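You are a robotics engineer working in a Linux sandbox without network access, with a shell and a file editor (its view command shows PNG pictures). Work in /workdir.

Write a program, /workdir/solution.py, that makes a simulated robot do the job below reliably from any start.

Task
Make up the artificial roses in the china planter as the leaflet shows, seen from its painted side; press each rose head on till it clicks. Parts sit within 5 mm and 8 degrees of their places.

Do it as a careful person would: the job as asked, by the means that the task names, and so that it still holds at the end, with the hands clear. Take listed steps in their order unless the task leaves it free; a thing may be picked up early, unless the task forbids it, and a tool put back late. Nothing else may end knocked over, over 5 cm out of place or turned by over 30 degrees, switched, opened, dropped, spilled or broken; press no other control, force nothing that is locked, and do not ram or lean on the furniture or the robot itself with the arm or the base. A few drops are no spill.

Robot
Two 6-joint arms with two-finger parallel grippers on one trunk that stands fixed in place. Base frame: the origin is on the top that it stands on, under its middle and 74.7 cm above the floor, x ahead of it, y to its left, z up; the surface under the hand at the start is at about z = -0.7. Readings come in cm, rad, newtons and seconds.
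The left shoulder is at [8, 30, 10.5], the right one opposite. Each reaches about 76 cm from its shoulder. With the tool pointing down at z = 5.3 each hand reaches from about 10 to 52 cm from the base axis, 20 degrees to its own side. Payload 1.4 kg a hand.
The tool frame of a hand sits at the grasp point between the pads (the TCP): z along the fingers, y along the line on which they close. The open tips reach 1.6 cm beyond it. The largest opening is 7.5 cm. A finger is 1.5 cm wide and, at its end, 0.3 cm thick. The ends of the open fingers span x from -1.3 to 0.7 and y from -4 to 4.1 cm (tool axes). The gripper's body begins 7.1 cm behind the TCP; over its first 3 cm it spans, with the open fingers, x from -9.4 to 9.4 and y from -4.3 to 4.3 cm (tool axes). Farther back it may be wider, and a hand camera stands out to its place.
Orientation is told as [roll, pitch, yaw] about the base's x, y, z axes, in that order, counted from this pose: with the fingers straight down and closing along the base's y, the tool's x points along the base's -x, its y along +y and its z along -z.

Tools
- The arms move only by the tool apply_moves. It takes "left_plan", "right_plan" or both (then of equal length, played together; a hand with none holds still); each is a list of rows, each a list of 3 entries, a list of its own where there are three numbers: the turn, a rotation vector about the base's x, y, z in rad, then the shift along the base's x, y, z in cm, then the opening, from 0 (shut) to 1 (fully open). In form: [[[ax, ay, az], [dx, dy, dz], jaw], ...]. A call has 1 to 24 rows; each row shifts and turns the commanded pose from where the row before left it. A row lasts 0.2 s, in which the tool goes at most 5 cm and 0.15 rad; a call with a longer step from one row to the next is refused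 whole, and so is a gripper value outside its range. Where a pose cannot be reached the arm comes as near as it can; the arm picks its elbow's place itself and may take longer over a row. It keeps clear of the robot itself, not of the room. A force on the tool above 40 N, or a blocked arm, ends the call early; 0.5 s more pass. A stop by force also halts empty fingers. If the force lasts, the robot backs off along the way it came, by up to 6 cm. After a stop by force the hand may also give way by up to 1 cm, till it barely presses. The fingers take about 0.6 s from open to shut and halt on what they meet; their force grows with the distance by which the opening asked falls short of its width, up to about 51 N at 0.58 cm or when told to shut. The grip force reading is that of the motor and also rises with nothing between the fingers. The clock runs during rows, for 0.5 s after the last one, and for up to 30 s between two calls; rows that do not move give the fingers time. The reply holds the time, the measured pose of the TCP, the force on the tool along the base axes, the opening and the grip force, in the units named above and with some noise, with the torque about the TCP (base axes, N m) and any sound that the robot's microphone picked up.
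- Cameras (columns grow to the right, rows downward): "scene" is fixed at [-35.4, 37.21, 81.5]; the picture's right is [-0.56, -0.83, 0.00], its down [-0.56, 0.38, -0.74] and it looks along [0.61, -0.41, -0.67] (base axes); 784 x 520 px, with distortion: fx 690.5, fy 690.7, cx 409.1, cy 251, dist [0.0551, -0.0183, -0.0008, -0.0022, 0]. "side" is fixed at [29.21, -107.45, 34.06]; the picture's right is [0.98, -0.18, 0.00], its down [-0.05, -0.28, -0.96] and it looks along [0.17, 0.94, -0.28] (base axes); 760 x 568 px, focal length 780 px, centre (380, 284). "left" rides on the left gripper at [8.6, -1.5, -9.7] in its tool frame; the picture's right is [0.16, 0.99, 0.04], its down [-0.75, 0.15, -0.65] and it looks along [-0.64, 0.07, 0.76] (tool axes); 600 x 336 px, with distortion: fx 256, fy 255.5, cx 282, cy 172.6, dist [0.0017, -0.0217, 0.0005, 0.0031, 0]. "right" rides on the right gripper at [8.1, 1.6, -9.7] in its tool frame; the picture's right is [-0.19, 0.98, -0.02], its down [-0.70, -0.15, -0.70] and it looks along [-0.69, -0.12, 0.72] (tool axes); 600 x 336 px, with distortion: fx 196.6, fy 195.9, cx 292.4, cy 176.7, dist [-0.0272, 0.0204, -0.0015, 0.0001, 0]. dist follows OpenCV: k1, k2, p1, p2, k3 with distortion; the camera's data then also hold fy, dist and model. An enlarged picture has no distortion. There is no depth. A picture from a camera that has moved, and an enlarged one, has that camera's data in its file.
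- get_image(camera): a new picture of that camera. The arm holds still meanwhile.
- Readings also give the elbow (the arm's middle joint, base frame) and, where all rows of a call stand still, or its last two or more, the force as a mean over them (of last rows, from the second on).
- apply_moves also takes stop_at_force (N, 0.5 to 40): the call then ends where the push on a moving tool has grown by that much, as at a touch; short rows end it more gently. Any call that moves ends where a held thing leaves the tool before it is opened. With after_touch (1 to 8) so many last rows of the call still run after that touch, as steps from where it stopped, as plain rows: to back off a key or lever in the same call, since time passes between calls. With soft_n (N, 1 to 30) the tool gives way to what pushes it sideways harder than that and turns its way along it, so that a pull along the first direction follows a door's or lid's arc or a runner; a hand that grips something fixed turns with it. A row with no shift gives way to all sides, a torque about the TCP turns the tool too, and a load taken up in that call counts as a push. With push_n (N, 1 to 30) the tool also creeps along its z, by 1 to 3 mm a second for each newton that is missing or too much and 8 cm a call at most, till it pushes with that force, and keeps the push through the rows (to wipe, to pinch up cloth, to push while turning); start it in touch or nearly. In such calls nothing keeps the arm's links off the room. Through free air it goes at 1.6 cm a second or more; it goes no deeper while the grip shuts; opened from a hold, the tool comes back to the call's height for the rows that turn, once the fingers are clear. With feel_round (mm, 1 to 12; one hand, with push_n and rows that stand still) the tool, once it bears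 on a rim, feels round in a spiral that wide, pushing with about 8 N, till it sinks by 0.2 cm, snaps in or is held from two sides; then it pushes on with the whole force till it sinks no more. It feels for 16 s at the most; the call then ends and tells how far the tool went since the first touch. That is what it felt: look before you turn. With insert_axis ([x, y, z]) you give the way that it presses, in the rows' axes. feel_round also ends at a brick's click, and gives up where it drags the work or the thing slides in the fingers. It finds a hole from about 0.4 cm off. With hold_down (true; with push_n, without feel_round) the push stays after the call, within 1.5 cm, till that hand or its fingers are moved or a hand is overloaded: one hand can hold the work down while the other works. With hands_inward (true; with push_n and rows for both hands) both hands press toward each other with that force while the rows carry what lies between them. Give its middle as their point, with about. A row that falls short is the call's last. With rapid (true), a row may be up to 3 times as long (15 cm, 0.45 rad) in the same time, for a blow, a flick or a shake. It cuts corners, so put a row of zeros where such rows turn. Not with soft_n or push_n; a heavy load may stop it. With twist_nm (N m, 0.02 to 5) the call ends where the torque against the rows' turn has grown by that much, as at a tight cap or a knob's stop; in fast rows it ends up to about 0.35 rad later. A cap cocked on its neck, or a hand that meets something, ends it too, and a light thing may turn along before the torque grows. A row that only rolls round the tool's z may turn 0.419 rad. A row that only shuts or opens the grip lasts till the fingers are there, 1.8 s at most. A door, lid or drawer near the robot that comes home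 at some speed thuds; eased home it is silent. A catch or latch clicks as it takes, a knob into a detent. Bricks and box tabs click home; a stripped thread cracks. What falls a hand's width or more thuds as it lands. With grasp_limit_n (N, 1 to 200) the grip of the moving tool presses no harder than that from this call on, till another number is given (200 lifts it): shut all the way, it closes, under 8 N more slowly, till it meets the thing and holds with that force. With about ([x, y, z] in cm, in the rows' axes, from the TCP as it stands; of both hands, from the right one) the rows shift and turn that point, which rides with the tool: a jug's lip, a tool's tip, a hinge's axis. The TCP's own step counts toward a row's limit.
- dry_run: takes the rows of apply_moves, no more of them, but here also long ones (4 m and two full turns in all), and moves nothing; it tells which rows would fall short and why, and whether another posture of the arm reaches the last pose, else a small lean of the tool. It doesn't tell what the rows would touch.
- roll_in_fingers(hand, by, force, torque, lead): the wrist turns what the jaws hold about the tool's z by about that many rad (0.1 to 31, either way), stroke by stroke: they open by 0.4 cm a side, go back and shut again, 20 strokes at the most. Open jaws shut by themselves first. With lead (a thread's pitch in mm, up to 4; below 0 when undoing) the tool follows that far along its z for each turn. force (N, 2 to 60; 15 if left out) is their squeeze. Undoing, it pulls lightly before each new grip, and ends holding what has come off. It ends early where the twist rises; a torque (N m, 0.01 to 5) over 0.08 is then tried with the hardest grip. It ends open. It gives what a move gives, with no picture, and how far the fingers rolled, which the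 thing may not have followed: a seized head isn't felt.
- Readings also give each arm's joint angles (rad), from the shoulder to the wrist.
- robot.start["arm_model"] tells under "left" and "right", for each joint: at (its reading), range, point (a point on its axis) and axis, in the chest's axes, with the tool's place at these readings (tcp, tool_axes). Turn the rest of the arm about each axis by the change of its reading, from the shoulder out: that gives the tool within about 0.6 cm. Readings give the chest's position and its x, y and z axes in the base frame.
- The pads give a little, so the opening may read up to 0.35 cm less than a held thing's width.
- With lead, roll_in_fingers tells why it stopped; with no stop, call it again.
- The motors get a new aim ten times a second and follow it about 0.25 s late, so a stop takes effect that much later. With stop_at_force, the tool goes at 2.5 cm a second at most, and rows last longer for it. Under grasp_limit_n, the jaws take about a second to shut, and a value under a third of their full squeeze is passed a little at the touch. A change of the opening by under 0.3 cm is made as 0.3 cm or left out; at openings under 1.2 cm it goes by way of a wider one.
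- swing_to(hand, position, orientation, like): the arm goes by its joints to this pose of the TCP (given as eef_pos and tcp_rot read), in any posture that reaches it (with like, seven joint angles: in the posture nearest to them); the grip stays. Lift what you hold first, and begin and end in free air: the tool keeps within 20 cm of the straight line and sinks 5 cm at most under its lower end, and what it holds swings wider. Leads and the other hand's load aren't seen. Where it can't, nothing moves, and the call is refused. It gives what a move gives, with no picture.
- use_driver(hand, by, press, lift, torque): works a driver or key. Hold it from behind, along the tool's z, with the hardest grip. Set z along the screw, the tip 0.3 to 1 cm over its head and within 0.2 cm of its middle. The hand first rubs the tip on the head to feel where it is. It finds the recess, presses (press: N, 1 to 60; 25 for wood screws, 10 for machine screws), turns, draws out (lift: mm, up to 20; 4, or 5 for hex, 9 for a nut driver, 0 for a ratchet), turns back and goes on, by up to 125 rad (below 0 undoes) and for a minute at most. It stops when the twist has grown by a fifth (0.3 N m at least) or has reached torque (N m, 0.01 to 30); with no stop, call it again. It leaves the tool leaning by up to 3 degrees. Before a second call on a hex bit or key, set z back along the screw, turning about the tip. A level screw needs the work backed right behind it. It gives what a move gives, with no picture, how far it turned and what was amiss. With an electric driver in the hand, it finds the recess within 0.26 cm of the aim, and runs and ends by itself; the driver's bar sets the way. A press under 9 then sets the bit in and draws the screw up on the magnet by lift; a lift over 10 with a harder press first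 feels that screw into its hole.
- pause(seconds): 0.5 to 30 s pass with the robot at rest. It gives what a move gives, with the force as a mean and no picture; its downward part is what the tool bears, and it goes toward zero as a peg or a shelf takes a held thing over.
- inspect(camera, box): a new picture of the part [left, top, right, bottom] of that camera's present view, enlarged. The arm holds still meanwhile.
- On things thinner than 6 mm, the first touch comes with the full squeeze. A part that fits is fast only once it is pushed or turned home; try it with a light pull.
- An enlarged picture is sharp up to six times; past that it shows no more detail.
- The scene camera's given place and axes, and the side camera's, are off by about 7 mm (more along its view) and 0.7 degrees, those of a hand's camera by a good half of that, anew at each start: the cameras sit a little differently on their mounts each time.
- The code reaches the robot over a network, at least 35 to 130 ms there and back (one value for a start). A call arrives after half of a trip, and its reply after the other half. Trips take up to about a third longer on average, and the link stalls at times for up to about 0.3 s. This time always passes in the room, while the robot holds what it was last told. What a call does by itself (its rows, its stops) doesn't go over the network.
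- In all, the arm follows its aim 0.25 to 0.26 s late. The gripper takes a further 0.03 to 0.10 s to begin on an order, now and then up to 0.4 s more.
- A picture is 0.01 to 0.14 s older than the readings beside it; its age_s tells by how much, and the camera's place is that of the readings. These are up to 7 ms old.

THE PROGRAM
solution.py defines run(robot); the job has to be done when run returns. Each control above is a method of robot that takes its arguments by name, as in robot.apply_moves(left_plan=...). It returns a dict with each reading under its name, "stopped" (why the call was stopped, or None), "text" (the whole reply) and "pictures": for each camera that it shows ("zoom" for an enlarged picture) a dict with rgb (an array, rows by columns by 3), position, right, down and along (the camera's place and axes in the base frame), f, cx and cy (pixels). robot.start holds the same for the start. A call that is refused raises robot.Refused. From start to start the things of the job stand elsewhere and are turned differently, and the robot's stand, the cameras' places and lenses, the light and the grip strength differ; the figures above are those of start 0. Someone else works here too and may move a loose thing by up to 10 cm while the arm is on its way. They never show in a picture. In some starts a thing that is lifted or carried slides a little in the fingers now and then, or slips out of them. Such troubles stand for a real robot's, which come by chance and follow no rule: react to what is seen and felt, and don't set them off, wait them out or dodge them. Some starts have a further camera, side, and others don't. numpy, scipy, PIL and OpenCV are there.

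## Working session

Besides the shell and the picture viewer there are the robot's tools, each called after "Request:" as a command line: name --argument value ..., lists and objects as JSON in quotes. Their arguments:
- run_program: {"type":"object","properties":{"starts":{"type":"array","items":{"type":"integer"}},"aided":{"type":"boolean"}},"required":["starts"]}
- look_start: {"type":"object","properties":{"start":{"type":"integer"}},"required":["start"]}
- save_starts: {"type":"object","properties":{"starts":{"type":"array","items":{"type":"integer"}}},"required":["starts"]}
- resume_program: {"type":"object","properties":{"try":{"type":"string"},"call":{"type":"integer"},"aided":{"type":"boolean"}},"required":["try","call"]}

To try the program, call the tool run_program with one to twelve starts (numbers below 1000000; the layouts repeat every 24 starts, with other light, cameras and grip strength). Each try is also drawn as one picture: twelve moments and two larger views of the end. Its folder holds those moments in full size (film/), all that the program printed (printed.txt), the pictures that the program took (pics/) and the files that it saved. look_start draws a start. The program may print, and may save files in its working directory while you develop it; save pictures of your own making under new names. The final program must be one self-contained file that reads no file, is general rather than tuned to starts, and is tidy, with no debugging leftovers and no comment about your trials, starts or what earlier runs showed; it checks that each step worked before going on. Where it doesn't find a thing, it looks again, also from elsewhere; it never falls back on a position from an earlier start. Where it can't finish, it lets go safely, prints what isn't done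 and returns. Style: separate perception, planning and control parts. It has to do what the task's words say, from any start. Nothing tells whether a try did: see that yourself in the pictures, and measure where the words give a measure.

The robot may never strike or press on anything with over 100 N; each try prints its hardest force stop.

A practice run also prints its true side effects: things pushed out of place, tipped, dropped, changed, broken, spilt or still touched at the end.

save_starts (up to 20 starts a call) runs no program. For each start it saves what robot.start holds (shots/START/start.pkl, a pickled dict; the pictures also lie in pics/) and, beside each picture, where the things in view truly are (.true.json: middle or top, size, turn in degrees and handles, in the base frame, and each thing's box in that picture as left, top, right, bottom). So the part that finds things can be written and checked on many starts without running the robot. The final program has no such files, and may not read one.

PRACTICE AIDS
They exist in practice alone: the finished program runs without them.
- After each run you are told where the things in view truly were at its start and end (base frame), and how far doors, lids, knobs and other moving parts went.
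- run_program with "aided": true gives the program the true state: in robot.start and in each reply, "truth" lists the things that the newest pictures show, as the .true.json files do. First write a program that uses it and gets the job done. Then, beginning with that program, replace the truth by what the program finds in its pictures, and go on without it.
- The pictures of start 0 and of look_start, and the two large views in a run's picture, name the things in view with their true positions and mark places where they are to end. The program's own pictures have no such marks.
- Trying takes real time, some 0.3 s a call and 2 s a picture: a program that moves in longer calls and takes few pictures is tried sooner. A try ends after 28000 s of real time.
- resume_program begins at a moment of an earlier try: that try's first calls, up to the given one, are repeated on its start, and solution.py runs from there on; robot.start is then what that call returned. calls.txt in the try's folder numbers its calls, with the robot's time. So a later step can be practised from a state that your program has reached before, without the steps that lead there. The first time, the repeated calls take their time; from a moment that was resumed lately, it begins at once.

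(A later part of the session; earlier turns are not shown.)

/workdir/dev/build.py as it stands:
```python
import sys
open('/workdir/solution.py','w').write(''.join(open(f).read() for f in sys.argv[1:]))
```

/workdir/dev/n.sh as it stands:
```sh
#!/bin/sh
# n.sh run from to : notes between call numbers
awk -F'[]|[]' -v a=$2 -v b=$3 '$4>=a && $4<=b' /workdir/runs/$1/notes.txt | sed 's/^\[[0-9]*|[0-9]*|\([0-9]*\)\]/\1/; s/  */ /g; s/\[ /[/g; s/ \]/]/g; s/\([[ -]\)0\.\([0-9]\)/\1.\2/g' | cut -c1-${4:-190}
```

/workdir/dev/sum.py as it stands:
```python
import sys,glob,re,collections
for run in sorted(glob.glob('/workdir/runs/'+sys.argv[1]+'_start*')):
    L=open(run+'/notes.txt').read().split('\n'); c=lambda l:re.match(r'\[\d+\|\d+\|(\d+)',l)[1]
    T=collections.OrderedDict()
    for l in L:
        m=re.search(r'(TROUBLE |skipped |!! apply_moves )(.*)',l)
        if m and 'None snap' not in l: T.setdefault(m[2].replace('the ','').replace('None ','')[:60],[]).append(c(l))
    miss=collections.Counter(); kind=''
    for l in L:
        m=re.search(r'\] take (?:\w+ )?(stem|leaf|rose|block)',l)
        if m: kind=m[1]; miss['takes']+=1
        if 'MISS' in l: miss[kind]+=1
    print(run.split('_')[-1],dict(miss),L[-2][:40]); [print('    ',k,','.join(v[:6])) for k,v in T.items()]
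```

Request:
resume_program --try "030_start7" --call 434 --aided true

```text
start 7: the program ran to its end; ended at 844 s after 119 calls; force stops 0; side effects: none; picture: runs/031_start7/film.png
truly, at the start (base frame, cm): china planter middle [39.2, 7.6, 2.7], turned -71.0 degrees; stem block middle [20.3, 23.4, 2.9], turned 87.0 degrees; short flower stem middle [40.6, 36.4, 6.2], turned -90.0 degrees; medium flower stem middle [40.6, 23.8, 7.8], turned -90.0 degrees; leaf pair middle [55.6, 42.2, 0.8], turned 152.0 degrees; long flower stem middle [40.3, 40.4, 9.5], turned -90.0 degrees; leaf pair middle [29.9, 49.7, 0.8], turned -36.0 degrees; medium flower stem middle [40.6, 32.3, 7.8], turned -90.0 degrees; leaf pair middle [53.3, 30.3, 0.8], turned -104.0 degrees; short flower stem middle [40.6, 28.2, 6.2], turned -90.0 degrees; blue rose head middle [17.4, -21.1, 1.6], turned 87.0 degrees; yellow rose head middle [43.8, -21.5, 1.6], turned -128.0 degrees; white rose head middle [33.1, -46.3, 1.6], turned -34.0 degrees; red rose head middle [47.9, -37.0, 1.6], turned 173.0 degrees; pink rose head middle [17.3, -28.3, 1.6], turned -20.0 degrees; rose planter leaflet middle [60.7, 2.7, 12.8], turned -82.0 degrees
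truly, at the end (base frame, cm): china planter middle [39.2, 7.6, 2.7], turned -71.0 degrees; stem block middle [39.3, 7.5, 3.9], turned 109.0 degrees; short flower stem middle [42.3, -1.6, 6.6], turned -145.0 degrees; medium flower stem middle [37.7, 12.1, 8.2], turned -146.0 degrees; leaf pair middle [40.8, 3.0, 11.1], turned 107.0 degrees; long flower stem middle [39.2, 7.6, 9.9], turned -131.0 degrees; leaf pair middle [37.7, 12.1, 11.1], turned -73.0 degrees; medium flower stem middle [40.8, 3.0, 8.2], turned -85.0 degrees; leaf pair middle [39.2, 7.5, 14.3], turned -72.0 degrees; short flower stem middle [36.1, 16.7, 6.6], turned -145.0 degrees; blue rose head middle [17.4, -21.1, 1.6], turned 87.0 degrees; yellow rose head middle [43.8, -21.5, 1.6], turned -128.0 degrees; white rose head middle [33.1, -46.3, 1.6], turned -34.0 degrees; red rose head middle [47.9, -37.0, 1.6], turned 173.0 degrees; pink rose head middle [17.3, -28.3, 1.6], turned -20.0 degrees
```

```bash
cd /workdir; python3 dev/sum.py 031; python3 dev/leafgrip.py 031; dev/n.sh 031_start7 0 119 150 | grep -E "grip|enter|joint 0|check"
```

```text
start7 {'takes': 3} [680|5|119] END 536 MB
start7 l 0.5 10:0.81/29 | 12:0.99/6 t1 z-8.6
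start7 l 0.7 50:0.99/7 | 53:0.99/7 t33 z16.8 | 54:0.99/7 t1 z2.7 | 67:1.12/13 t1 z-2.6 | 68:1.18/10 t1 z-3.3
start7 l 0.5 89:1.05/3
10 grip [.04 -.02 -.01] .81 [.4 -1.4 0.]
22 joint 0 [.87 .84 .86 .86] [.7, .79] rel [-.04 .02 .51] tilt [.01 -0.] [-.01 -0.] twist -.02 sd [.03 .07 .03] slip [-.06 -.01 .07] cross .96
23 enter [.02 -.02] -.27
24 enter [-.06 .04] .49
32 joint 0 [.8 .88 .87 .79] [.77, .82] rel [.06 -.02 -5.17] tilt [0. -.01] [-.01 0.] twist -.03 sd [.11 .1 .04] slip [-.05 .01 .06] cross .96
37 check leaf offset .07 high -.08 twist -.03 True
50 grip [.18 -.08 .07] .99 [-.6 -.2 -.2]
63 joint 0 [.83 .84 .82 .9] [.43, .86] rel [-.01 .03 .29] tilt [0. -0.] [-.01 -.01] twist -.02 sd [.03 .04 .03] slip [.01 .01 .03] cross .93
63 enter [-.01 .03] -.29
64 enter [-.06 .08] .48
72 joint 0 [.7 .8 .88 .9] [.87, .98] rel [.06 .15 -5.18] tilt [.01 -.02] [-.01 -0.] twist -.02 sd [.09 .11 .04] slip [.02 .06 .01] cross .93
80 check leaf offset .02 high -.02 twist -.03 True
89 grip [.07 -.05 .04] 1.05 [-.7 -.5 .1]
101 joint 0 [.85 .88 .9 .89] [.58, .76] rel [-.06 -.07 .4] tilt [-0. -0.] [-.01 -.01] twist .0 sd [.03 .05 .03] slip [-.01 -0. .03] cross .97
103 enter [-.02 -.02] -.25
104 enter [-.01 -.03] .46
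112 joint 0 [.68 .91 .87 .56] [.78, .83] rel [.07 .03 -5.14] tilt [-.01 -.01] [-.01 -.01] twist .01 sd [.11 .09 .04] slip [-.02 .01 .01] cross .97
117 check leaf offset .13 high -.04 twist -.0 True
```

```bash
cd /workdir && wc -l src/*.py dev/hook.py && cat dev/b.sh && ls runs | tail -15 && df -h . | tail -1
```

```text
    26 src/00_head.py
   189 src/10_geom.py
    63 src/12_body.py
   173 src/15_kit.py
    76 src/20_view.py
   203 src/25_leaflet.py
    81 src/30_colour.py
   253 src/32_fit.py
   161 src/34_survey.py
   215 src/40_space.py
   338 src/45_grasp.py
   226 src/60_arm.py
   210 src/65_station.py
   211 src/70_inspect.py
   343 src/75_skills.py
    84 dev/hook.py
  2852 total
#!/bin/sh
cd /workdir; python3 dev/build.py src/*.py dev/hook.py "$@" && python3 -m py_compile solution.py
029_start4
029_start5
029_start8
029_start9
030_start10
030_start19
030_start2
030_start22
030_start3
030_start4
030_start6
030_start7
030_start8
030_start9
031_start7
/dev/vda        252G  9.2G   72G  12% /
```

```bash
cd /workdir && cat src/75_skills.py
```

```text
class Fitter:
    """The hand work: takes parts, sets them down, and puts them into their places."""

    GAP = 0.45          # height over its base at which a part is lined up

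    def __init__(self, station, inspector):
        self.station, self.inspector = station, inspector

    def take(self, part, grasp):
        """Closes a hand on a part."""
        if not np.isfinite(grasp.merit):
            raise Trouble(f"no hand can get at the {part.name}")
        station, arm, handling = self.station, grasp.arm, HANDLING[part.kind]
        note("take", part.name, grasp.merit, arm.hand, "tilt", np.arccos(-grasp.tool[2, 2]), grasp.tool[:3, 3], part.foot, None if grasp.spot is None else grasp.spot[:3, 3])
        if not station.other(arm).held:
            station.park(station.other(arm))
        station.move(arm, arm.chain.solve(backed(part.pose @ grasp.tool, handling.hover))[0])
        arm.set_opening(opening_for(part))
        self.inspector.confirm(arm, part)
        tool = part.pose @ grasp.tool
        for share in (0.7, 0.3):
            arm.glide(backed(tool, share * handling.hover))
            arm.settle(backed(tool, share * handling.hover)[:3, 3], across=0.2, height=0.4, tries=2)
        arm.settle(tool[:3, 3], across=0.1)
        miss = arm.pose[:3, 3] - tool[:3, 3]
        if length(miss) > 0.5:
            raise Trouble(f"the hand did not get to the {part.name}")
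        arm.set_opening(0.0, handling.force, 5)
        note("  grip", miss, arm.width, arm.force)
        if not arm.grips(part):
            raise Trouble(f"the fingers missed the {part.name}")
        closing = arm.pose[:3, 1]
        part.pose = shifted(tool @ inverse(grasp.tool), closing * (closing @ (arm.pose - tool)[:3, 3]))
        arm.hold(part)

    def lift(self, arm, height):
        """Raises a held part in a straight line, as far as the arm reaches."""
        for target in shifted(arm.pose, np.linspace(0, height, 2 + int(abs(height) / 2.5))[1:, None] * UP):
            if height > 0 and arm.chain.solve(target)[1] > -0.04:
                arm.glide(target)

    def let_go(self, arm, part):
        """Opens the fingers and draws them back."""
        arm.release()
        arm.set_opening(max(min(opening_for(part, RELEASE), arm.width + 2.4), arm.jaw * FULL_OPENING), rows=4)
        start = arm.pose
        for share in (0.4, 0.8):
            target = backed(start, share * HANDLING[part.kind].hover)
            if arm.chain.solve(target)[1] > -0.03:
                arm.glide(target)

    def carry(self, arm, routes, base=None):
        """Takes the held part to the start of the easiest of some routes. Gives that route's number."""
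        station, part, tools = self.station, arm.held, routes @ inverse(arm.grip)
        space = station.space(arm, opening_for(part, RELEASE), [base], alone=True)
        q = arm.chain.solve(tools)[0]
        merit = place_comfort(space, part, tools) - travel(q[:, 0], arm.joints) / 300
        best = int(merit.argmax())
        note("  carry", merit[best], q[best, -1])
        if not np.isfinite(merit[best]):
            raise Trouble(f"the {part.name} cannot be placed as it is held")
        station.park(station.other(arm))
        station.move(arm, q[best, 0])
        arm.reserved = [q[best, -1], arm.chain.solve(backed(tools[best, -1], HANDLING[part.kind].hover))[0]]
        return best

    def set_down(self, arm, spots):
        """Stands the held part on the table, in one of some poses."""
        part = arm.held
        spots = (spots[:, None] @ HANDLING[part.kind].spins).reshape(-1, 1, 4, 4)
        spot = spots[self.carry(arm, shifted(spots, np.outer([4.0, 0.0], UP))), 0]
        arm.glide(shifted(spot, 1.5 * UP) @ inverse(arm.grip))
        for height in (0.9, 0.45, 0.1, -0.15):
            arm.settle(spot[:3, 3] + height * UP, arm.grip[:3, 3], 0.3, 0.1, 2)
            if part.foot[2] > spot[2, 3] + height + 0.25:
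                break
        self.let_go(arm, part)

    def hand_over(self, grasp):
        """Holds a part out, and takes it with the other hand."""
        giver, part = grasp.arm, grasp.arm.held
        self.station.move(giver, giver.chain.solve(grasp.spot @ grasp.tool)[0])
        if self.inspector.examine(part):
            giver.hold(part)
        self.take(part, grasp.taker)
        self.let_go(giver, part)

    def lower_block(self, arm, step):
        choice = self.carry(arm, step.routes(), step.base)
        self.inspector.watch(arm, step)
        block, route = step.part, step.routes()[choice]
        corners = block.scale * block.shape.corners
        corner = apply(arm.grip, corners[apply(route[1], corners)[:, 2].argmin()])
        dip, walls, *rest = route[1:] @ inverse(arm.grip)
        arm.glide(shifted(dip, 1.8 * UP))
        for height in (1.4, 0.0):
            arm.settle(apply(dip, corner) + height * UP, corner, 0.15, 0.2, 4)
        note("  dip", apply(arm.pose, corner) - apply(dip, corner), arm.force)
        if (apply(arm.pose, corner) - apply(dip, corner))[2] > 0.45:
            raise Trouble("the block's corner met the planter's rim")
        arm.settle(apply(walls, corner), corner, 0.2, 0.2, 1)
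        for tool in rest:
            arm.glide(tool)
            note("  block", (arm.pose - tool)[:3, 3], arm.force)
        for _ in range(5):
            if arm.force[2] > 6 or step.sunk > step.depth - 0.5:
                break
            arm.slide(-0.6 * UP, 0.3)
            note("  down", step.depth - step.sunk, arm.force)
        if step.sunk < step.depth - 1.6:
            raise Trouble("the block stuck in the planter")

    def line_up(self, arm, step):
        """Holds the part just over its base, in line with it."""
        for _ in range(4):
            goal = step.lined_up(-self.GAP)
            if length(goal[:3, 3] - step.part.foot) > 1 or length(rot_log((inverse(goal) @ step.part.pose)[:3, :3])) > 0.05:
                arm.glide(shifted(goal, 0.6 * UP) @ inverse(arm.grip))
            arm.settle(goal[:3, 3], arm.grip[:3, 3], 0.07)
            if not self.inspector.measure(arm, step):
                raise Trouble(f"the {step.part.name} was lost from sight")
            if step.offset < 0.15 and step.sunk < -0.1:
                return
        if step.offset > 0.6:
            raise Trouble(f"the {step.part.name} could not be brought over the {step.base.name}")

    def enter(self, arm, step):
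        """Tries the part's foot lightly on its base till it goes in, lining it up anew each time."""
        for _ in range(7):
            self.line_up(arm, step)
            foot, axis = arm.grip[:3, 3], step.base.axis
            arm.settle(step.mouth + 0.27 * axis, foot, 0.04, 0.12, 4)
            for depth in (0.3, 0.6):
                note("  enter", (step.part.foot - step.mouth + step.sunk * axis)[:2], step.sunk)
                arm.nudge(step.mouth - depth * axis - step.part.foot, foot)
                if step.sunk < depth - 0.24:
                    break
            else:
                return
            note("  MISS", step.sunk, step.offset, arm.force)
            arm.nudge((step.sunk + self.GAP) * axis, foot)
        raise Trouble(f"the {step.part.name} did not find the {step.base.name}")

    def sink(self, arm, step):
        """Lowers a stem or a leaf along its base's axis, in steps that each have to be reached."""
        for depth in np.linspace(step.sunk, step.depth - 0.12, 2 + int(abs(step.depth - step.sunk)))[1:]:
            inside = min(depth / 2, step.part.shape.bulk[0])
            arm.settle(step.mouth - (depth - inside) * step.base.axis, apply(arm.grip, UP * inside), 0.12, 0.2, 3)
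            note("  sink", depth, step.sunk, step.offset, arm.force)
            if step.sunk < depth - 0.3:
                break
        if step.sunk < 2.0:
            raise Trouble(f"the {step.part.name} stuck on the {step.base.name}")
        if self.inspector.measure(arm, step) and step.offset > 0.6:
            raise Trouble(f"the {step.part.name} went past the {step.base.name}")

    def straighten(self, arm, step):
        """Stands a stem upright in its hole, by the part that is on it."""
        stem = step.base
        stem.pose = turned(stem.pose, rot_between(stem.axis, UP), stem.at(UP * BLOCK[2] / 2))
        arm.settle(step.mouth - step.sunk * UP, arm.grip[:3, 3], 0.08, 0.3, 3)
        note("  straight", step.offset, step.sunk, arm.force)

    def press(self, arm, step):
        """Presses a rose on, a little harder each time, till it clicks."""
        push, link = arm.presser(arm.grip[:3, 3]), self.station.link
        for force in np.arange(4.0, HARDEST_PRESS + 1, 3.5):
            if "snap" in link.sounds or "click" in link.sounds or step.sunk > step.depth + 0.8:
                break
            push(force, grasp_limit_n=float(np.clip(1.5 * force, HANDLING["rose"].force, 45)))
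            note("  press", force, step.sunk, step.offset, arm.force, link.sounds)
        step.clicked = "snap" in link.sounds or "click" in link.sounds
        for share in (0.4, 0.0):
            push(share * force)
        if not step.clicked:
            raise Trouble(f"the {step.part.name} did not click")

    def place(self, arm, step):
        """Puts the held part into its place, and lets go of it."""
        kind, self.station.link.sounds = step.part.kind, ""
        if kind == "block":
            self.lower_block(arm, step)
        elif step.engaged:
            arm.glide(step.lined_up(step.sunk - 0.1) @ inverse(arm.grip))
        else:
            self.carry(arm, step.routes(), step.base)
            self.inspector.watch(arm, step)
            self.enter(arm, step)
        if kind == "rose":
            self.straighten(arm, step)
            self.press(arm, step)
        elif kind != "block":
            self.sink(arm, step)
        if step.base.kind == "stem":
            self.straighten(arm, step)
        self.let_go(arm, step.part)


class Job:
    """Takes the leaflet's steps in their order, checks each, and puts right what went wrong."""

    ATTEMPTS = 9

    def __init__(self, robot):
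        self.station, self.steps = Station(robot), []
        self.inspector = self.fitter = self.busy_with = None

    @property
    def holder(self):
        return next((arm for arm in self.station.arms if arm.held), None)

    def prepare(self):
        station = self.station
        station.rise()
        leaflet = LeafletReader(station)
        leaflet.calibrate(7)
        self.inspector = Inspector(station, leaflet)
        self.fitter = Fitter(station, self.inspector)
        leaflet.calibrate(4)
        self.inspector.take_stock()
        self.steps = plan_steps(station.parts, leaflet.colours())

    def assemble(self):
        for step in self.steps:
            if not step.done:
                self.take_step(step)

    def take_step(self, step):
        """Tries a step till its part is seen to sit in its place."""
        trouble, failures, self.busy_with = None, 0, step.part
        for _ in range(self.ATTEMPTS):
            try:
                if trouble:
                    self.recover(step, failures)
                trouble = None
                if self.holder or not step.seated:
                    arm = self.holder or self.fetch(step)
                    if arm:
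                        self.fitter.place(arm, step)
                        self.inspector.check(step)
                if step.seated:
                    step.done = True
                    return
            except Trouble as raised:
                note("TROUBLE", raised)
                trouble, failures = raised, failures + 1
            finally:
                for arm in self.station.arms:
                    arm.reserved = []
        raise trouble or Trouble(f"the {step.part.name} would not stay in its place")

    def fetch(self, step):
        """Takes the step's part and gives the arm that holds it, or None if a part had to be moved first."""
        station, part = self.station, step.part
        later = self.steps[self.steps.index(step):]
        for k, other in enumerate(later):
            if k and other.part.kind in ("leaf", "rose") and part.kind != "block":
                planner = GraspPlanner(station, other, [each.preview() for each in later[:k]])
                grasp = planner.detour() if planner.shut_in() else Grasp()
                if grasp.merit > CRAMPED:
                    return self.relay(other.part, grasp)
        grasp = GraspPlanner(station, step).choose()
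        for twin in [other.part for other in later[1:] if other.part.name == part.name and not step.engaged]:
            part.pose, twin.pose = twin.pose, part.pose
            other = GraspPlanner(station, step).direct()
            if other.merit > grasp.merit:
                grasp = other
            else:
                part.pose, twin.pose = twin.pose, part.pose
        if grasp.spot is not None:
            return self.relay(part, grasp)
        self.busy_with = part
        self.fitter.take(part, grasp)
        if part.kind == "block":
            station.bare_spots += list(part.at(grid(HOLES[1:4], [0], [0])))
        if part.kind == "block" or not step.engaged:
            self.fitter.lift(grasp.arm, HANDLING[part.kind].lift + step.sunk * step.engaged)
        return grasp.arm

    def relay(self, part, grasp):
        """Moves a part to a better spot on the table, or into the other hand. Gives the arm that can go on with it."""
        self.busy_with = part
        self.fitter.take(part, grasp)
        self.fitter.lift(grasp.arm, HANDLING[part.kind].lift)
        if grasp.taker is None:
            self.fitter.set_down(grasp.arm, grasp.spot[None])
        else:
            self.fitter.hand_over(grasp)
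            if grasp.taker.merit > -4:
                return grasp.taker.arm
            self.put_away(grasp.taker.arm)
        self.inspector.locate(part)
        return None

    def recover(self, step, failures):
        """Gets the hands clear after trouble, and looks where things are."""
        station, arm, part = self.station, self.holder, self.busy_with
        for free in station.free_arms:
            if station.space(free).clearance(free.joints)[0] < 0.5:
                self.fitter.let_go(free, part)
        if arm and step.clicked:
            self.fitter.let_go(arm, part)
        elif arm:
            self.fitter.lift(arm, 3.5 + (step.sunk if step.offset < 3 else station.floor + 1.5 - part.foot[2]))
            if failures % (4 if part.kind == "stem" else 2) == 0 or part is not step.part or part.axis[2] < 0.5:
                self.put_away(arm)
        if not self.holder:
            self.inspector.locate(part)
        if failures % 2 == 0:
            self.inspector.track(step.planter, [each.part for each in self.steps if each.done])

    def put_away(self, arm):
        """Sets the held part down on a free spot, upside down if it is held by its foot."""
        part = arm.held
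        spots, worth = GraspPlanner(self.station, next(step for step in self.steps if step.part is part)).free_spots(60)
        if arm.grip[2, 2] > 0.7:
            spots = spots @ pose(rot_x(math.pi), UP * part.scale * part.shape.corners[:, 2].max())
        self.fitter.set_down(arm, spots[np.argsort(-worth)[:40]])

    def finish(self):
        """Puts down what is held, takes the hands clear, and tells what is left undone."""
        for arm in sorted(self.station.arms, key=lambda arm: not arm.held) * 2:
            try:
                if arm.held:
                    self.put_away(arm)
                self.station.park(arm)
            except Trouble as trouble:
                print(f"While clearing away: {trouble}")
        for step in self.steps:
            if not step.done:
                print(f"Not done: the {step.part.name} is not in its place")


def run(robot):
    job = Job(robot)
    try:
        job.prepare()
        job.assemble()
    except Trouble as trouble:
        print(f"The roses are not made up: {trouble}")
    job.finish()
```

```bash
cd /workdir && cat src/45_grasp.py
```

```text
# ---- Grasps, and the routes by which the parts go into their places ----

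class Handling:
    """How a kind of part is handled.

    width is the most that the fingers close on, least the least, and play what they open beyond it. The hand
    comes in from hover cm behind, and lifts the part by lift. The part looks the same after any of its spins.
    """

    def __init__(self, width, least, play, force, hover, lift, spins):
        self.width, self.least, self.play = width, least, play
        self.force, self.hover, self.lift = force, hover, lift
        self.spins = pose(rot_z(np.linspace(0, 2 * math.pi, spins, endpoint=False)))


HANDLING = {"block": Handling(5.1, 4.0, 2.0, 40, 4.5, 4.0, 2), "stem": Handling(0.66, 0.12, 1.9, 20, 6.0, 4.5, 24),
            "leaf": Handling(1.27, 0.4, 1.3, 14, 4.0, 4.0, 2), "rose": Handling(4.7, 0.6, 1.6, 20, 4.5, 4.0, 24)}
HARDEST_PRESS = 32.0
APPROACH = 2.5          # height over its base at which a part is first looked at
CRAMPED = -15.0         # merit of a grasp that is only a last resort
RELEASE = 0.65          # share of their play that the fingers open to let go


def opening_for(part, share=1.0):
    handling = HANDLING[part.kind]
    return min(handling.width * part.scale + share * handling.play, FULL_OPENING)


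def grasp_styles(part):
    """Ways to hold a part: the tool's poses in its frame, their merits, and which are fit to assemble it with."""
    if part.kind == "block":
        styles = grid(np.arange(-0.45, 0.56, 0.1), [0], [0], np.linspace(-4, 4, 5), [BLOCK[2] - 0.35], [0])
        tilt, turn, lean, x, z, depth = styles.T
        merit = -np.abs(tilt - 0.15) - 0.25 * np.abs(x)
    elif part.kind == "leaf":
        tilts = np.arange(-0.3, 0.71, 0.1)
        styles = np.vstack([grid(tilts, np.linspace(-0.6, 0.6, 7), [0], [0], [1.25], [0.9]),
                            grid(tilts[5:], [-1.45, -1.15, -0.85, 0.85, 1.15, 1.45], [0], [0], [1.7], [0.9]),
                            grid(tilts[2::2], [-0.5, 0, 0.5], [-0.55, -0.3, 0.3, 0.55], [0], [1.15], [0.9])])
        tilt, turn, lean, x, z, depth = styles.T
        merit = -np.abs(tilt - 0.45) - np.minimum(3 * turn ** 4, 1.2) - 3 * np.abs(lean)
    elif part.kind == "rose":
        styles = grid(np.arange(-0.45, 0.85, 0.075), [0], [0], [0], [2.15], [0.5])
        tilt, turn, lean, x, z, depth = styles.T
        merit = -3 * np.abs(tilt - 0.6)
    else:
        height = STEM_HEIGHT[part.name]
        levels = np.arange(8.0, min(height - 1.1, 14.5), 1.2)
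        styles = np.vstack([grid(np.arange(0.1, 1.15, 0.13), [0], [0], [0], levels, [0.4]),
                            grid([1.1, 1.25, 1.4], [0], [0], [0], levels, [1.3])])
        styles = styles[(height - styles[:, 4]) * part.scale * np.cos(styles[:, 0]) < 6.0]
        tilt, turn, lean, x, z, depth = styles.T
        merit = -0.15 * np.clip(z * part.scale + 14 * tilt - 18, 0, 4) - 0.4 * np.abs(tilt - 0.45) - (depth > 1)
    return styled_tools(part, styles), merit, (lean == 0) & (np.abs(turn) < 0.7)


def passing_styles(part):
    """The tool's poses for a hand that holds a part out by its foot, and for the hand that takes it over."""
    if part.kind == "stem":
        level = STEM_HEIGHT[part.name] / 2 + 3.5
        styles = (grid(np.outer([1, -1], np.arange(1.1, 2.2, 0.2)).ravel(), [0], [0], [0], [1.5, 3.0], [1.3]),
                  grid([0.3, 0.5, 0.7], [0], [0], [0], [level], [0.4]))
    else:
        foot, head, depth = (0.05, 1.6, 0.9) if part.kind == "leaf" else (0.3, 2.15, 0.5)
        styles = (grid(np.arange(-0.3, 0.7, 0.15), [0], [math.pi], [0], [foot], [0.9]),
                  grid([0.3, 0.45, 0.6], [0], [0], [0], [head], [depth]))
    return [styled_tools(part, each) for each in styles]


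def styled_tools(part, styles):
    """Tool poses from rows of tilt, turn, lean, the pinched point's x and z, and its depth beyond the TCP."""
    tilt, turn, lean, x, z, depth = styles.T
    R = rot_x(lean) @ tool_rotation(turn, tilt)
    return pose(R, part.scale * np.c_[x, 0 * x, z] - depth[:, None] * R[:, :, 2])


def backed(tool, distance):
    return tool @ pose(position=(0, 0, -distance))


def block_routes(planter):
    """The block dips one corner into the planter, feels for both walls, and then levels out and sinks."""
    steps = np.array([[0.1, 0.3, 1.2, 0.6, 3.0], [0.1, 0.3, 1.2, 0.6, -0.7], [0.1, 0.3, -0.5, -0.3, -0.7],
                      [0.1, 0.0, -0.8, -0.35, -1.1], [0.0, 0.0, -0.9, 0.0, -1.6], [0.0, 0.0, -0.3, 0.0, -2.7],
                      [0.0, 0.0, 0.0, 0.0, -3.6]])
    pitch, roll, short_x, short_y, height = steps.T
    routes = []
    for end, side in grid([1, -1], [1, -1]):
        corner = planter.scale * BLOCK / 2 * [end, side, 0] + 0.7 * UP
        R = rot_y(end * pitch) @ rot_x(-side * roll)
        places = corner + np.c_[-end * short_x, -side * short_y, height + planter.scale * PLANTER[2]]
        routes += [planter.pose @ pose(R, places - R @ corner) @ spin for spin in HANDLING["block"].spins]
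    return np.array(routes)


class Step:
    """One part going into or onto its base, at a place along the planter."""

    DEPTHS = {"block": PLANTER[2] - PLANTER_FLOOR, "stem": BLOCK[2], "leaf": COLLAR_DEPTH + 0.15,
              "rose": SOCKET_DEPTH}

    def __init__(self, part, base, planter, along=0.0):
        self.part, self.base, self.planter, self.along = part, base, planter, along
        self.clicked = self.done = False

    @property
    def depth(self):
        return self.DEPTHS[self.part.kind] * self.part.scale

    @property
    def mouth(self):
        """Where the part's foot meets the base."""
        if self.part.kind != "stem":
            return self.base.top
        holes = self.base.at(grid(HOLES, [0], [BLOCK[2]]))
        return holes[length(holes - self.planter.at((self.along, 0, 0))).argmin()]

    @property
    def upright(self):
        return rot_z(bearing(self.planter.pose[:3, 0]) + math.pi / 2 * (self.part.kind == "leaf"))

    @property
    def seat(self):
        return pose(rot_between(UP, self.base.axis) @ self.upright, self.mouth - self.depth * self.base.axis)

    @property
    def sunk(self):
        """How far the part's foot is below the mouth."""
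        return (self.mouth - self.part.foot) @ self.base.axis

    @property
    def offset(self):
        """How far the part's foot is beside the line along which it goes in."""
        return length(self.mouth - self.sunk * self.base.axis - self.part.foot)

    @property
    def twist(self):
        if self.part.kind not in ("block", "leaf"):
            return 0.0
        return wrap(bearing(self.upright.T @ self.part.pose[:3, 0]), math.pi)

    @property
    def engaged(self):
        return self.offset < 0.9 and -0.2 < self.sunk < self.depth + 1 and self.part.axis[2] > 0.9

    @property
    def seated(self):
        return (self.engaged and self.sunk > self.depth - 0.45 and abs(self.twist) < 0.085
                and (self.clicked or self.part.kind != "rose"))

    def lined_up(self, depth):
        """The pose nearest to the part's own in which it is in line with its base, its foot at that depth."""
        R = rot_z(-self.twist) @ self.part.pose[:3, :3]
        return pose(rot_between(R[:, 2], self.base.axis) @ R, self.mouth - depth * self.base.axis)

    def routes(self):
        """Each way to the seat, as a run of the part's poses."""
        if self.part.kind == "block":
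            return block_routes(self.base)
        heights = np.outer([self.depth + APPROACH, self.depth, 0], self.base.axis)
        return shifted((self.seat @ HANDLING[self.part.kind].spins)[:, None], heights)

    def preview(self):
        """A stand-in for the part where it will be in the end."""
        height = PLANTER_FLOOR
        if self.base.kind == "stem":
            height += STEM_HEIGHT[self.base.name] - self.DEPTHS[self.part.kind]
        return Part(self.part.name, pose(self.upright, self.planter.at((self.along, 0, height))), self.part.scale)


def plan_steps(parts, colours):
    """The leaflet's steps. The planter's x axis runs from left to right as seen from its painted side."""
    planter, block, *loose = parts

    def take(name):
        return loose.pop([part.name for part in loose].index(name))

    stems = [take(name) for name in STEM_ROW]
    return ([Step(block, planter, planter)]
            + [Step(stems[k], block, planter, HOLES[k]) for k in (2, 1, 3, 0, 4)]
            + [Step(take("leaf"), stems[k], planter, HOLES[k]) for k in (1, 3, 2)]
            + [Step(take(colours[k] + " rose"), stems[k], planter, HOLES[k]) for k in (0, 4, 1, 3, 2)])


def comfort(space, tools):
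    """How well an arm gets through runs of tool poses: below CRAMPED barely, minus infinity not at all."""
    q, room = space.chain.solve(tools)
    room = room.min(-1)
    merit, kept = np.full(room.shape, -np.inf), room > 0.0
    if kept.any():
        gap, under, _ = space.gaps(q[kept].reshape(-1, 6))
        gap, room = np.minimum(gap, 5 * (under + 0.35)).reshape(kept.sum(), -1).min(1), room[kept]
        strain = 0.05 / (room + 0.002) + 0.6 / np.maximum(gap + 0.2, 0.1) + 0.15 * (q[kept][:, -1, 4:] ** 2).sum(1)
        strain += 3 * np.maximum(np.abs(q[kept][..., 4]).max(1) - 0.9, 0)
        merit[kept] = np.where(gap > -0.15, CRAMPED * ((gap < 0.1) | (room < 0.035)) - strain, -np.inf)
    return merit


def pick_comfort(space, part, tools):
    handling = HANDLING[part.kind]
    run = [backed(tools, share * handling.hover) for share in (1, 0.5)] + [shifted(tools, handling.lift * UP), tools]
    return comfort(space, np.stack(run, -3))


def place_comfort(space, part, tools):
    """tools holds the tool's poses along routes. A rose's route has to leave the wrist room to press."""
    away = [backed(tools[..., -1:, :, :], share * HANDLING[part.kind].hover) for share in (0.4, 0.8)]
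    merit = comfort(space, np.concatenate([*away, tools], -3))
    if part.kind == "rose":
        q = space.chain.solve(tools[..., -1, :, :])[0]
        links = space.chain.links(q)
        lever = np.cross(links[3][..., :3, 1], links[-1][..., :3, 3] - links[3][..., :3, 3])[..., 2]
        pressed = q[..., 3] - lever * HARDEST_PRESS / 100 / JOINT_STIFFNESS[3]
        merit -= 8 * np.maximum(pressed - space.chain.high[3], 0)
    return merit


class Grasp:
    """An arm and the tool's pose in the part's frame.

    With a spot, the part is only to be moved there; a taker is the grasp that takes it over at that spot.
    """

    def __init__(self, merit=-np.inf, arm=None, tool=None, spot=None, taker=None):
        self.merit, self.arm, self.tool, self.spot, self.taker = merit, arm, tool, spot, taker


class GraspPlanner:
    """Chooses the arm and grasp for a step, and a place to set the part down on the way if that is needed.

    coming are parts that will stand in the planter by the time that the step is taken.
    """

    def __init__(self, station, step, coming=()):
        self.station, self.step, self.part, self.coming = station, step, step.part, coming
        self.spins, without = HANDLING[step.part.kind].spins, [step.part, step.base] if step.engaged else [step.part]
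        self.grips, self.merit, self.proper = grasp_styles(step.part)
        self.now, self.then = ({arm: station.space(arm, opening_for(step.part), without, True, extra)
                                for arm in station.arms} for extra in ((), coming))

    def placing(self, arm, grips):
        """The merit of each grip for putting the part in its place."""
        step, routes = self.step, self.step.routes()
        if self.coming:
            routes = step.preview().pose @ inverse(step.seat) @ routes
        space = self.station.space(arm, opening_for(self.part, RELEASE), [self.part, step.base], True,
                                   [part for part in self.coming if length((part.foot - routes[0, -1, :3, 3])[:2]) > 1])
        return place_comfort(space, self.part, routes @ grips[:, None, None]).max(1)

    def onward(self):
        """For each arm, the merit of each style of grasp for assembling the part."""
        merits = {arm: np.where(self.proper, self.merit, -np.inf) for arm in self.station.arms}
        for arm, merit in merits.items():
            merit[self.proper] += self.placing(arm, self.grips[self.proper])
        return merits

    def reach(self, arm, places, count):
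        """For each place of the part, the best of the count best styles there: total merit and tool pose."""
        styles = np.argsort(-self.onward[arm])[:count]
        grasps = (self.spins @ self.grips[styles, None]).reshape(-1, 4, 4)
        totals = pick_comfort(self.then[arm], self.part, places[:, None] @ grasps)
        totals += np.repeat(self.onward[arm][styles], len(self.spins))
        return totals.max(1), grasps[totals.argmax(1)]

    def shut_in(self):
        """Whether no hand will get at the part by then."""
        tools = self.part.pose @ self.spins @ self.grips[:, None]
        return max(pick_comfort(space, self.part, tools).max() for space in self.then.values()) < -1.8

    def direct(self):
        """The best grasp for taking the part straight to its seat."""
        plans = [(*self.reach(arm, self.part.pose[None], 99), arm) for arm in self.station.arms]
        merit, tool, arm = max(plans, key=lambda plan: plan[0][0])
        return Grasp(merit[0], arm, tool[0])

    def free_spots(self, count=260):
        """Poses in which the part could rest on the table, and a merit for those known to be bare."""
        station, part = self.station, self.part
        points = np.vstack([RANDOM.uniform([12, -45, 0], [55, 45, 0], (count, 3)), *station.bare_spots * 8])
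        spots = pose(rot_z(RANDOM.uniform(-math.pi, math.pi, len(points))), points * [1, 1, 0] + station.floor * UP)
        if part.kind == "stem":
            spots = spots @ pose(rot_y(math.pi / 2), (-part.shape.bulk[0], 0, 1.0))
        balls = part.balls()
        gap = (self.then[station.arms[0]].distance(apply(spots, balls[:, :3])) - balls[:, 3]).min(1)
        free = (gap > 2.0) & within(station.table, points, 8.0)
        return spots[free], 0.5 * (np.arange(len(points)) >= count)[free] - 0.5

    def detour(self):
        """The best grasp for moving the part to a spot from which it can be taken to its seat."""
        spots, worth = self.free_spots()
        worth += np.max([self.reach(arm, spots, max(24 // len(self.spins), 2))[0] for arm in self.now], axis=0)
        order, best = np.argsort(-worth)[:60], Grasp()
        for arm, space in self.now.items():
            grasps = self.spins @ self.grips[:, None]
            picks = pick_comfort(space, self.part, self.part.pose @ grasps) + 0.5 * self.merit[:, None]
            for style in np.argsort(-picks.max(1))[:5]:
                downs = pick_comfort(space, self.part, spots[order, None] @ grasps[style]).max(1)
                totals = worth[order] + picks[style].max() + 0.5 * downs - 0.4
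                if totals.max() > best.merit:
                    best = Grasp(totals.max(), arm, grasps[style, picks[style].argmax()], spots[order[totals.argmax()]])
        return best

    def handover(self, giver):
        """The best grasp for holding the part out to the other hand, which can then turn it upright."""
        part, taker = self.part, self.station.other(giver)
        gives, takes = passing_styles(part)
        gives = (self.spins @ gives[:, None]).reshape(-1, 4, 4)
        picks = pick_comfort(self.now[giver], part, part.pose @ gives)
        give, spins = gives[picks.argmax()], self.spins[::max(len(self.spins) // 6, 1)]
        onward = np.repeat(np.maximum(self.placing(taker, takes), -5.0), len(spins))
        takes = (spins @ takes[:, None]).reshape(-1, 4, 4)
        spots = pose(Rotation.random(3000, RANDOM).as_matrix(), RANDOM.uniform([20, -15, 22], [45, 15, 36], (3000, 3)))
        offers = picks.max() + pick_comfort(self.now[giver], part, spots @ give)
        offers[self.now[giver].distance(spots[:, :3, 3]) < 2 * part.shape.bulk[0] + 7] -= 5
        order = np.argsort(-offers)[:400]
        totals = offers[order, None] + pick_comfort(self.now[taker], part, spots[order, None] @ takes) + onward
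        best = Grasp()
        for k in np.argsort(-totals.max(1))[:60]:
            spot, style = spots[order[k]], totals[k].argmax()
            giver.reserved = [giver.chain.solve(spot @ give)[0]]
            space = self.station.space(taker, opening_for(part), [part], True)
            merit = offers[order[k]] + onward[style] + pick_comfort(space, part, (spot @ takes[style])[None])[0]
            if merit > best.merit:
                best = Grasp(merit, giver, give, spot, Grasp(onward[style], taker, takes[style]))
        giver.reserved = []
        return best

    def choose(self):
        grasps = [self.direct()]
        if not self.step.engaged:
            if grasps[0].merit < -2.3 and self.part.kind != "stem":
                grasps.append(self.detour())
            if all(grasp.merit < CRAMPED for grasp in grasps) and self.part.kind != "block":
                grasps += map(self.handover, self.station.arms)
        return max(grasps, key=lambda grasp: grasp.merit)
```

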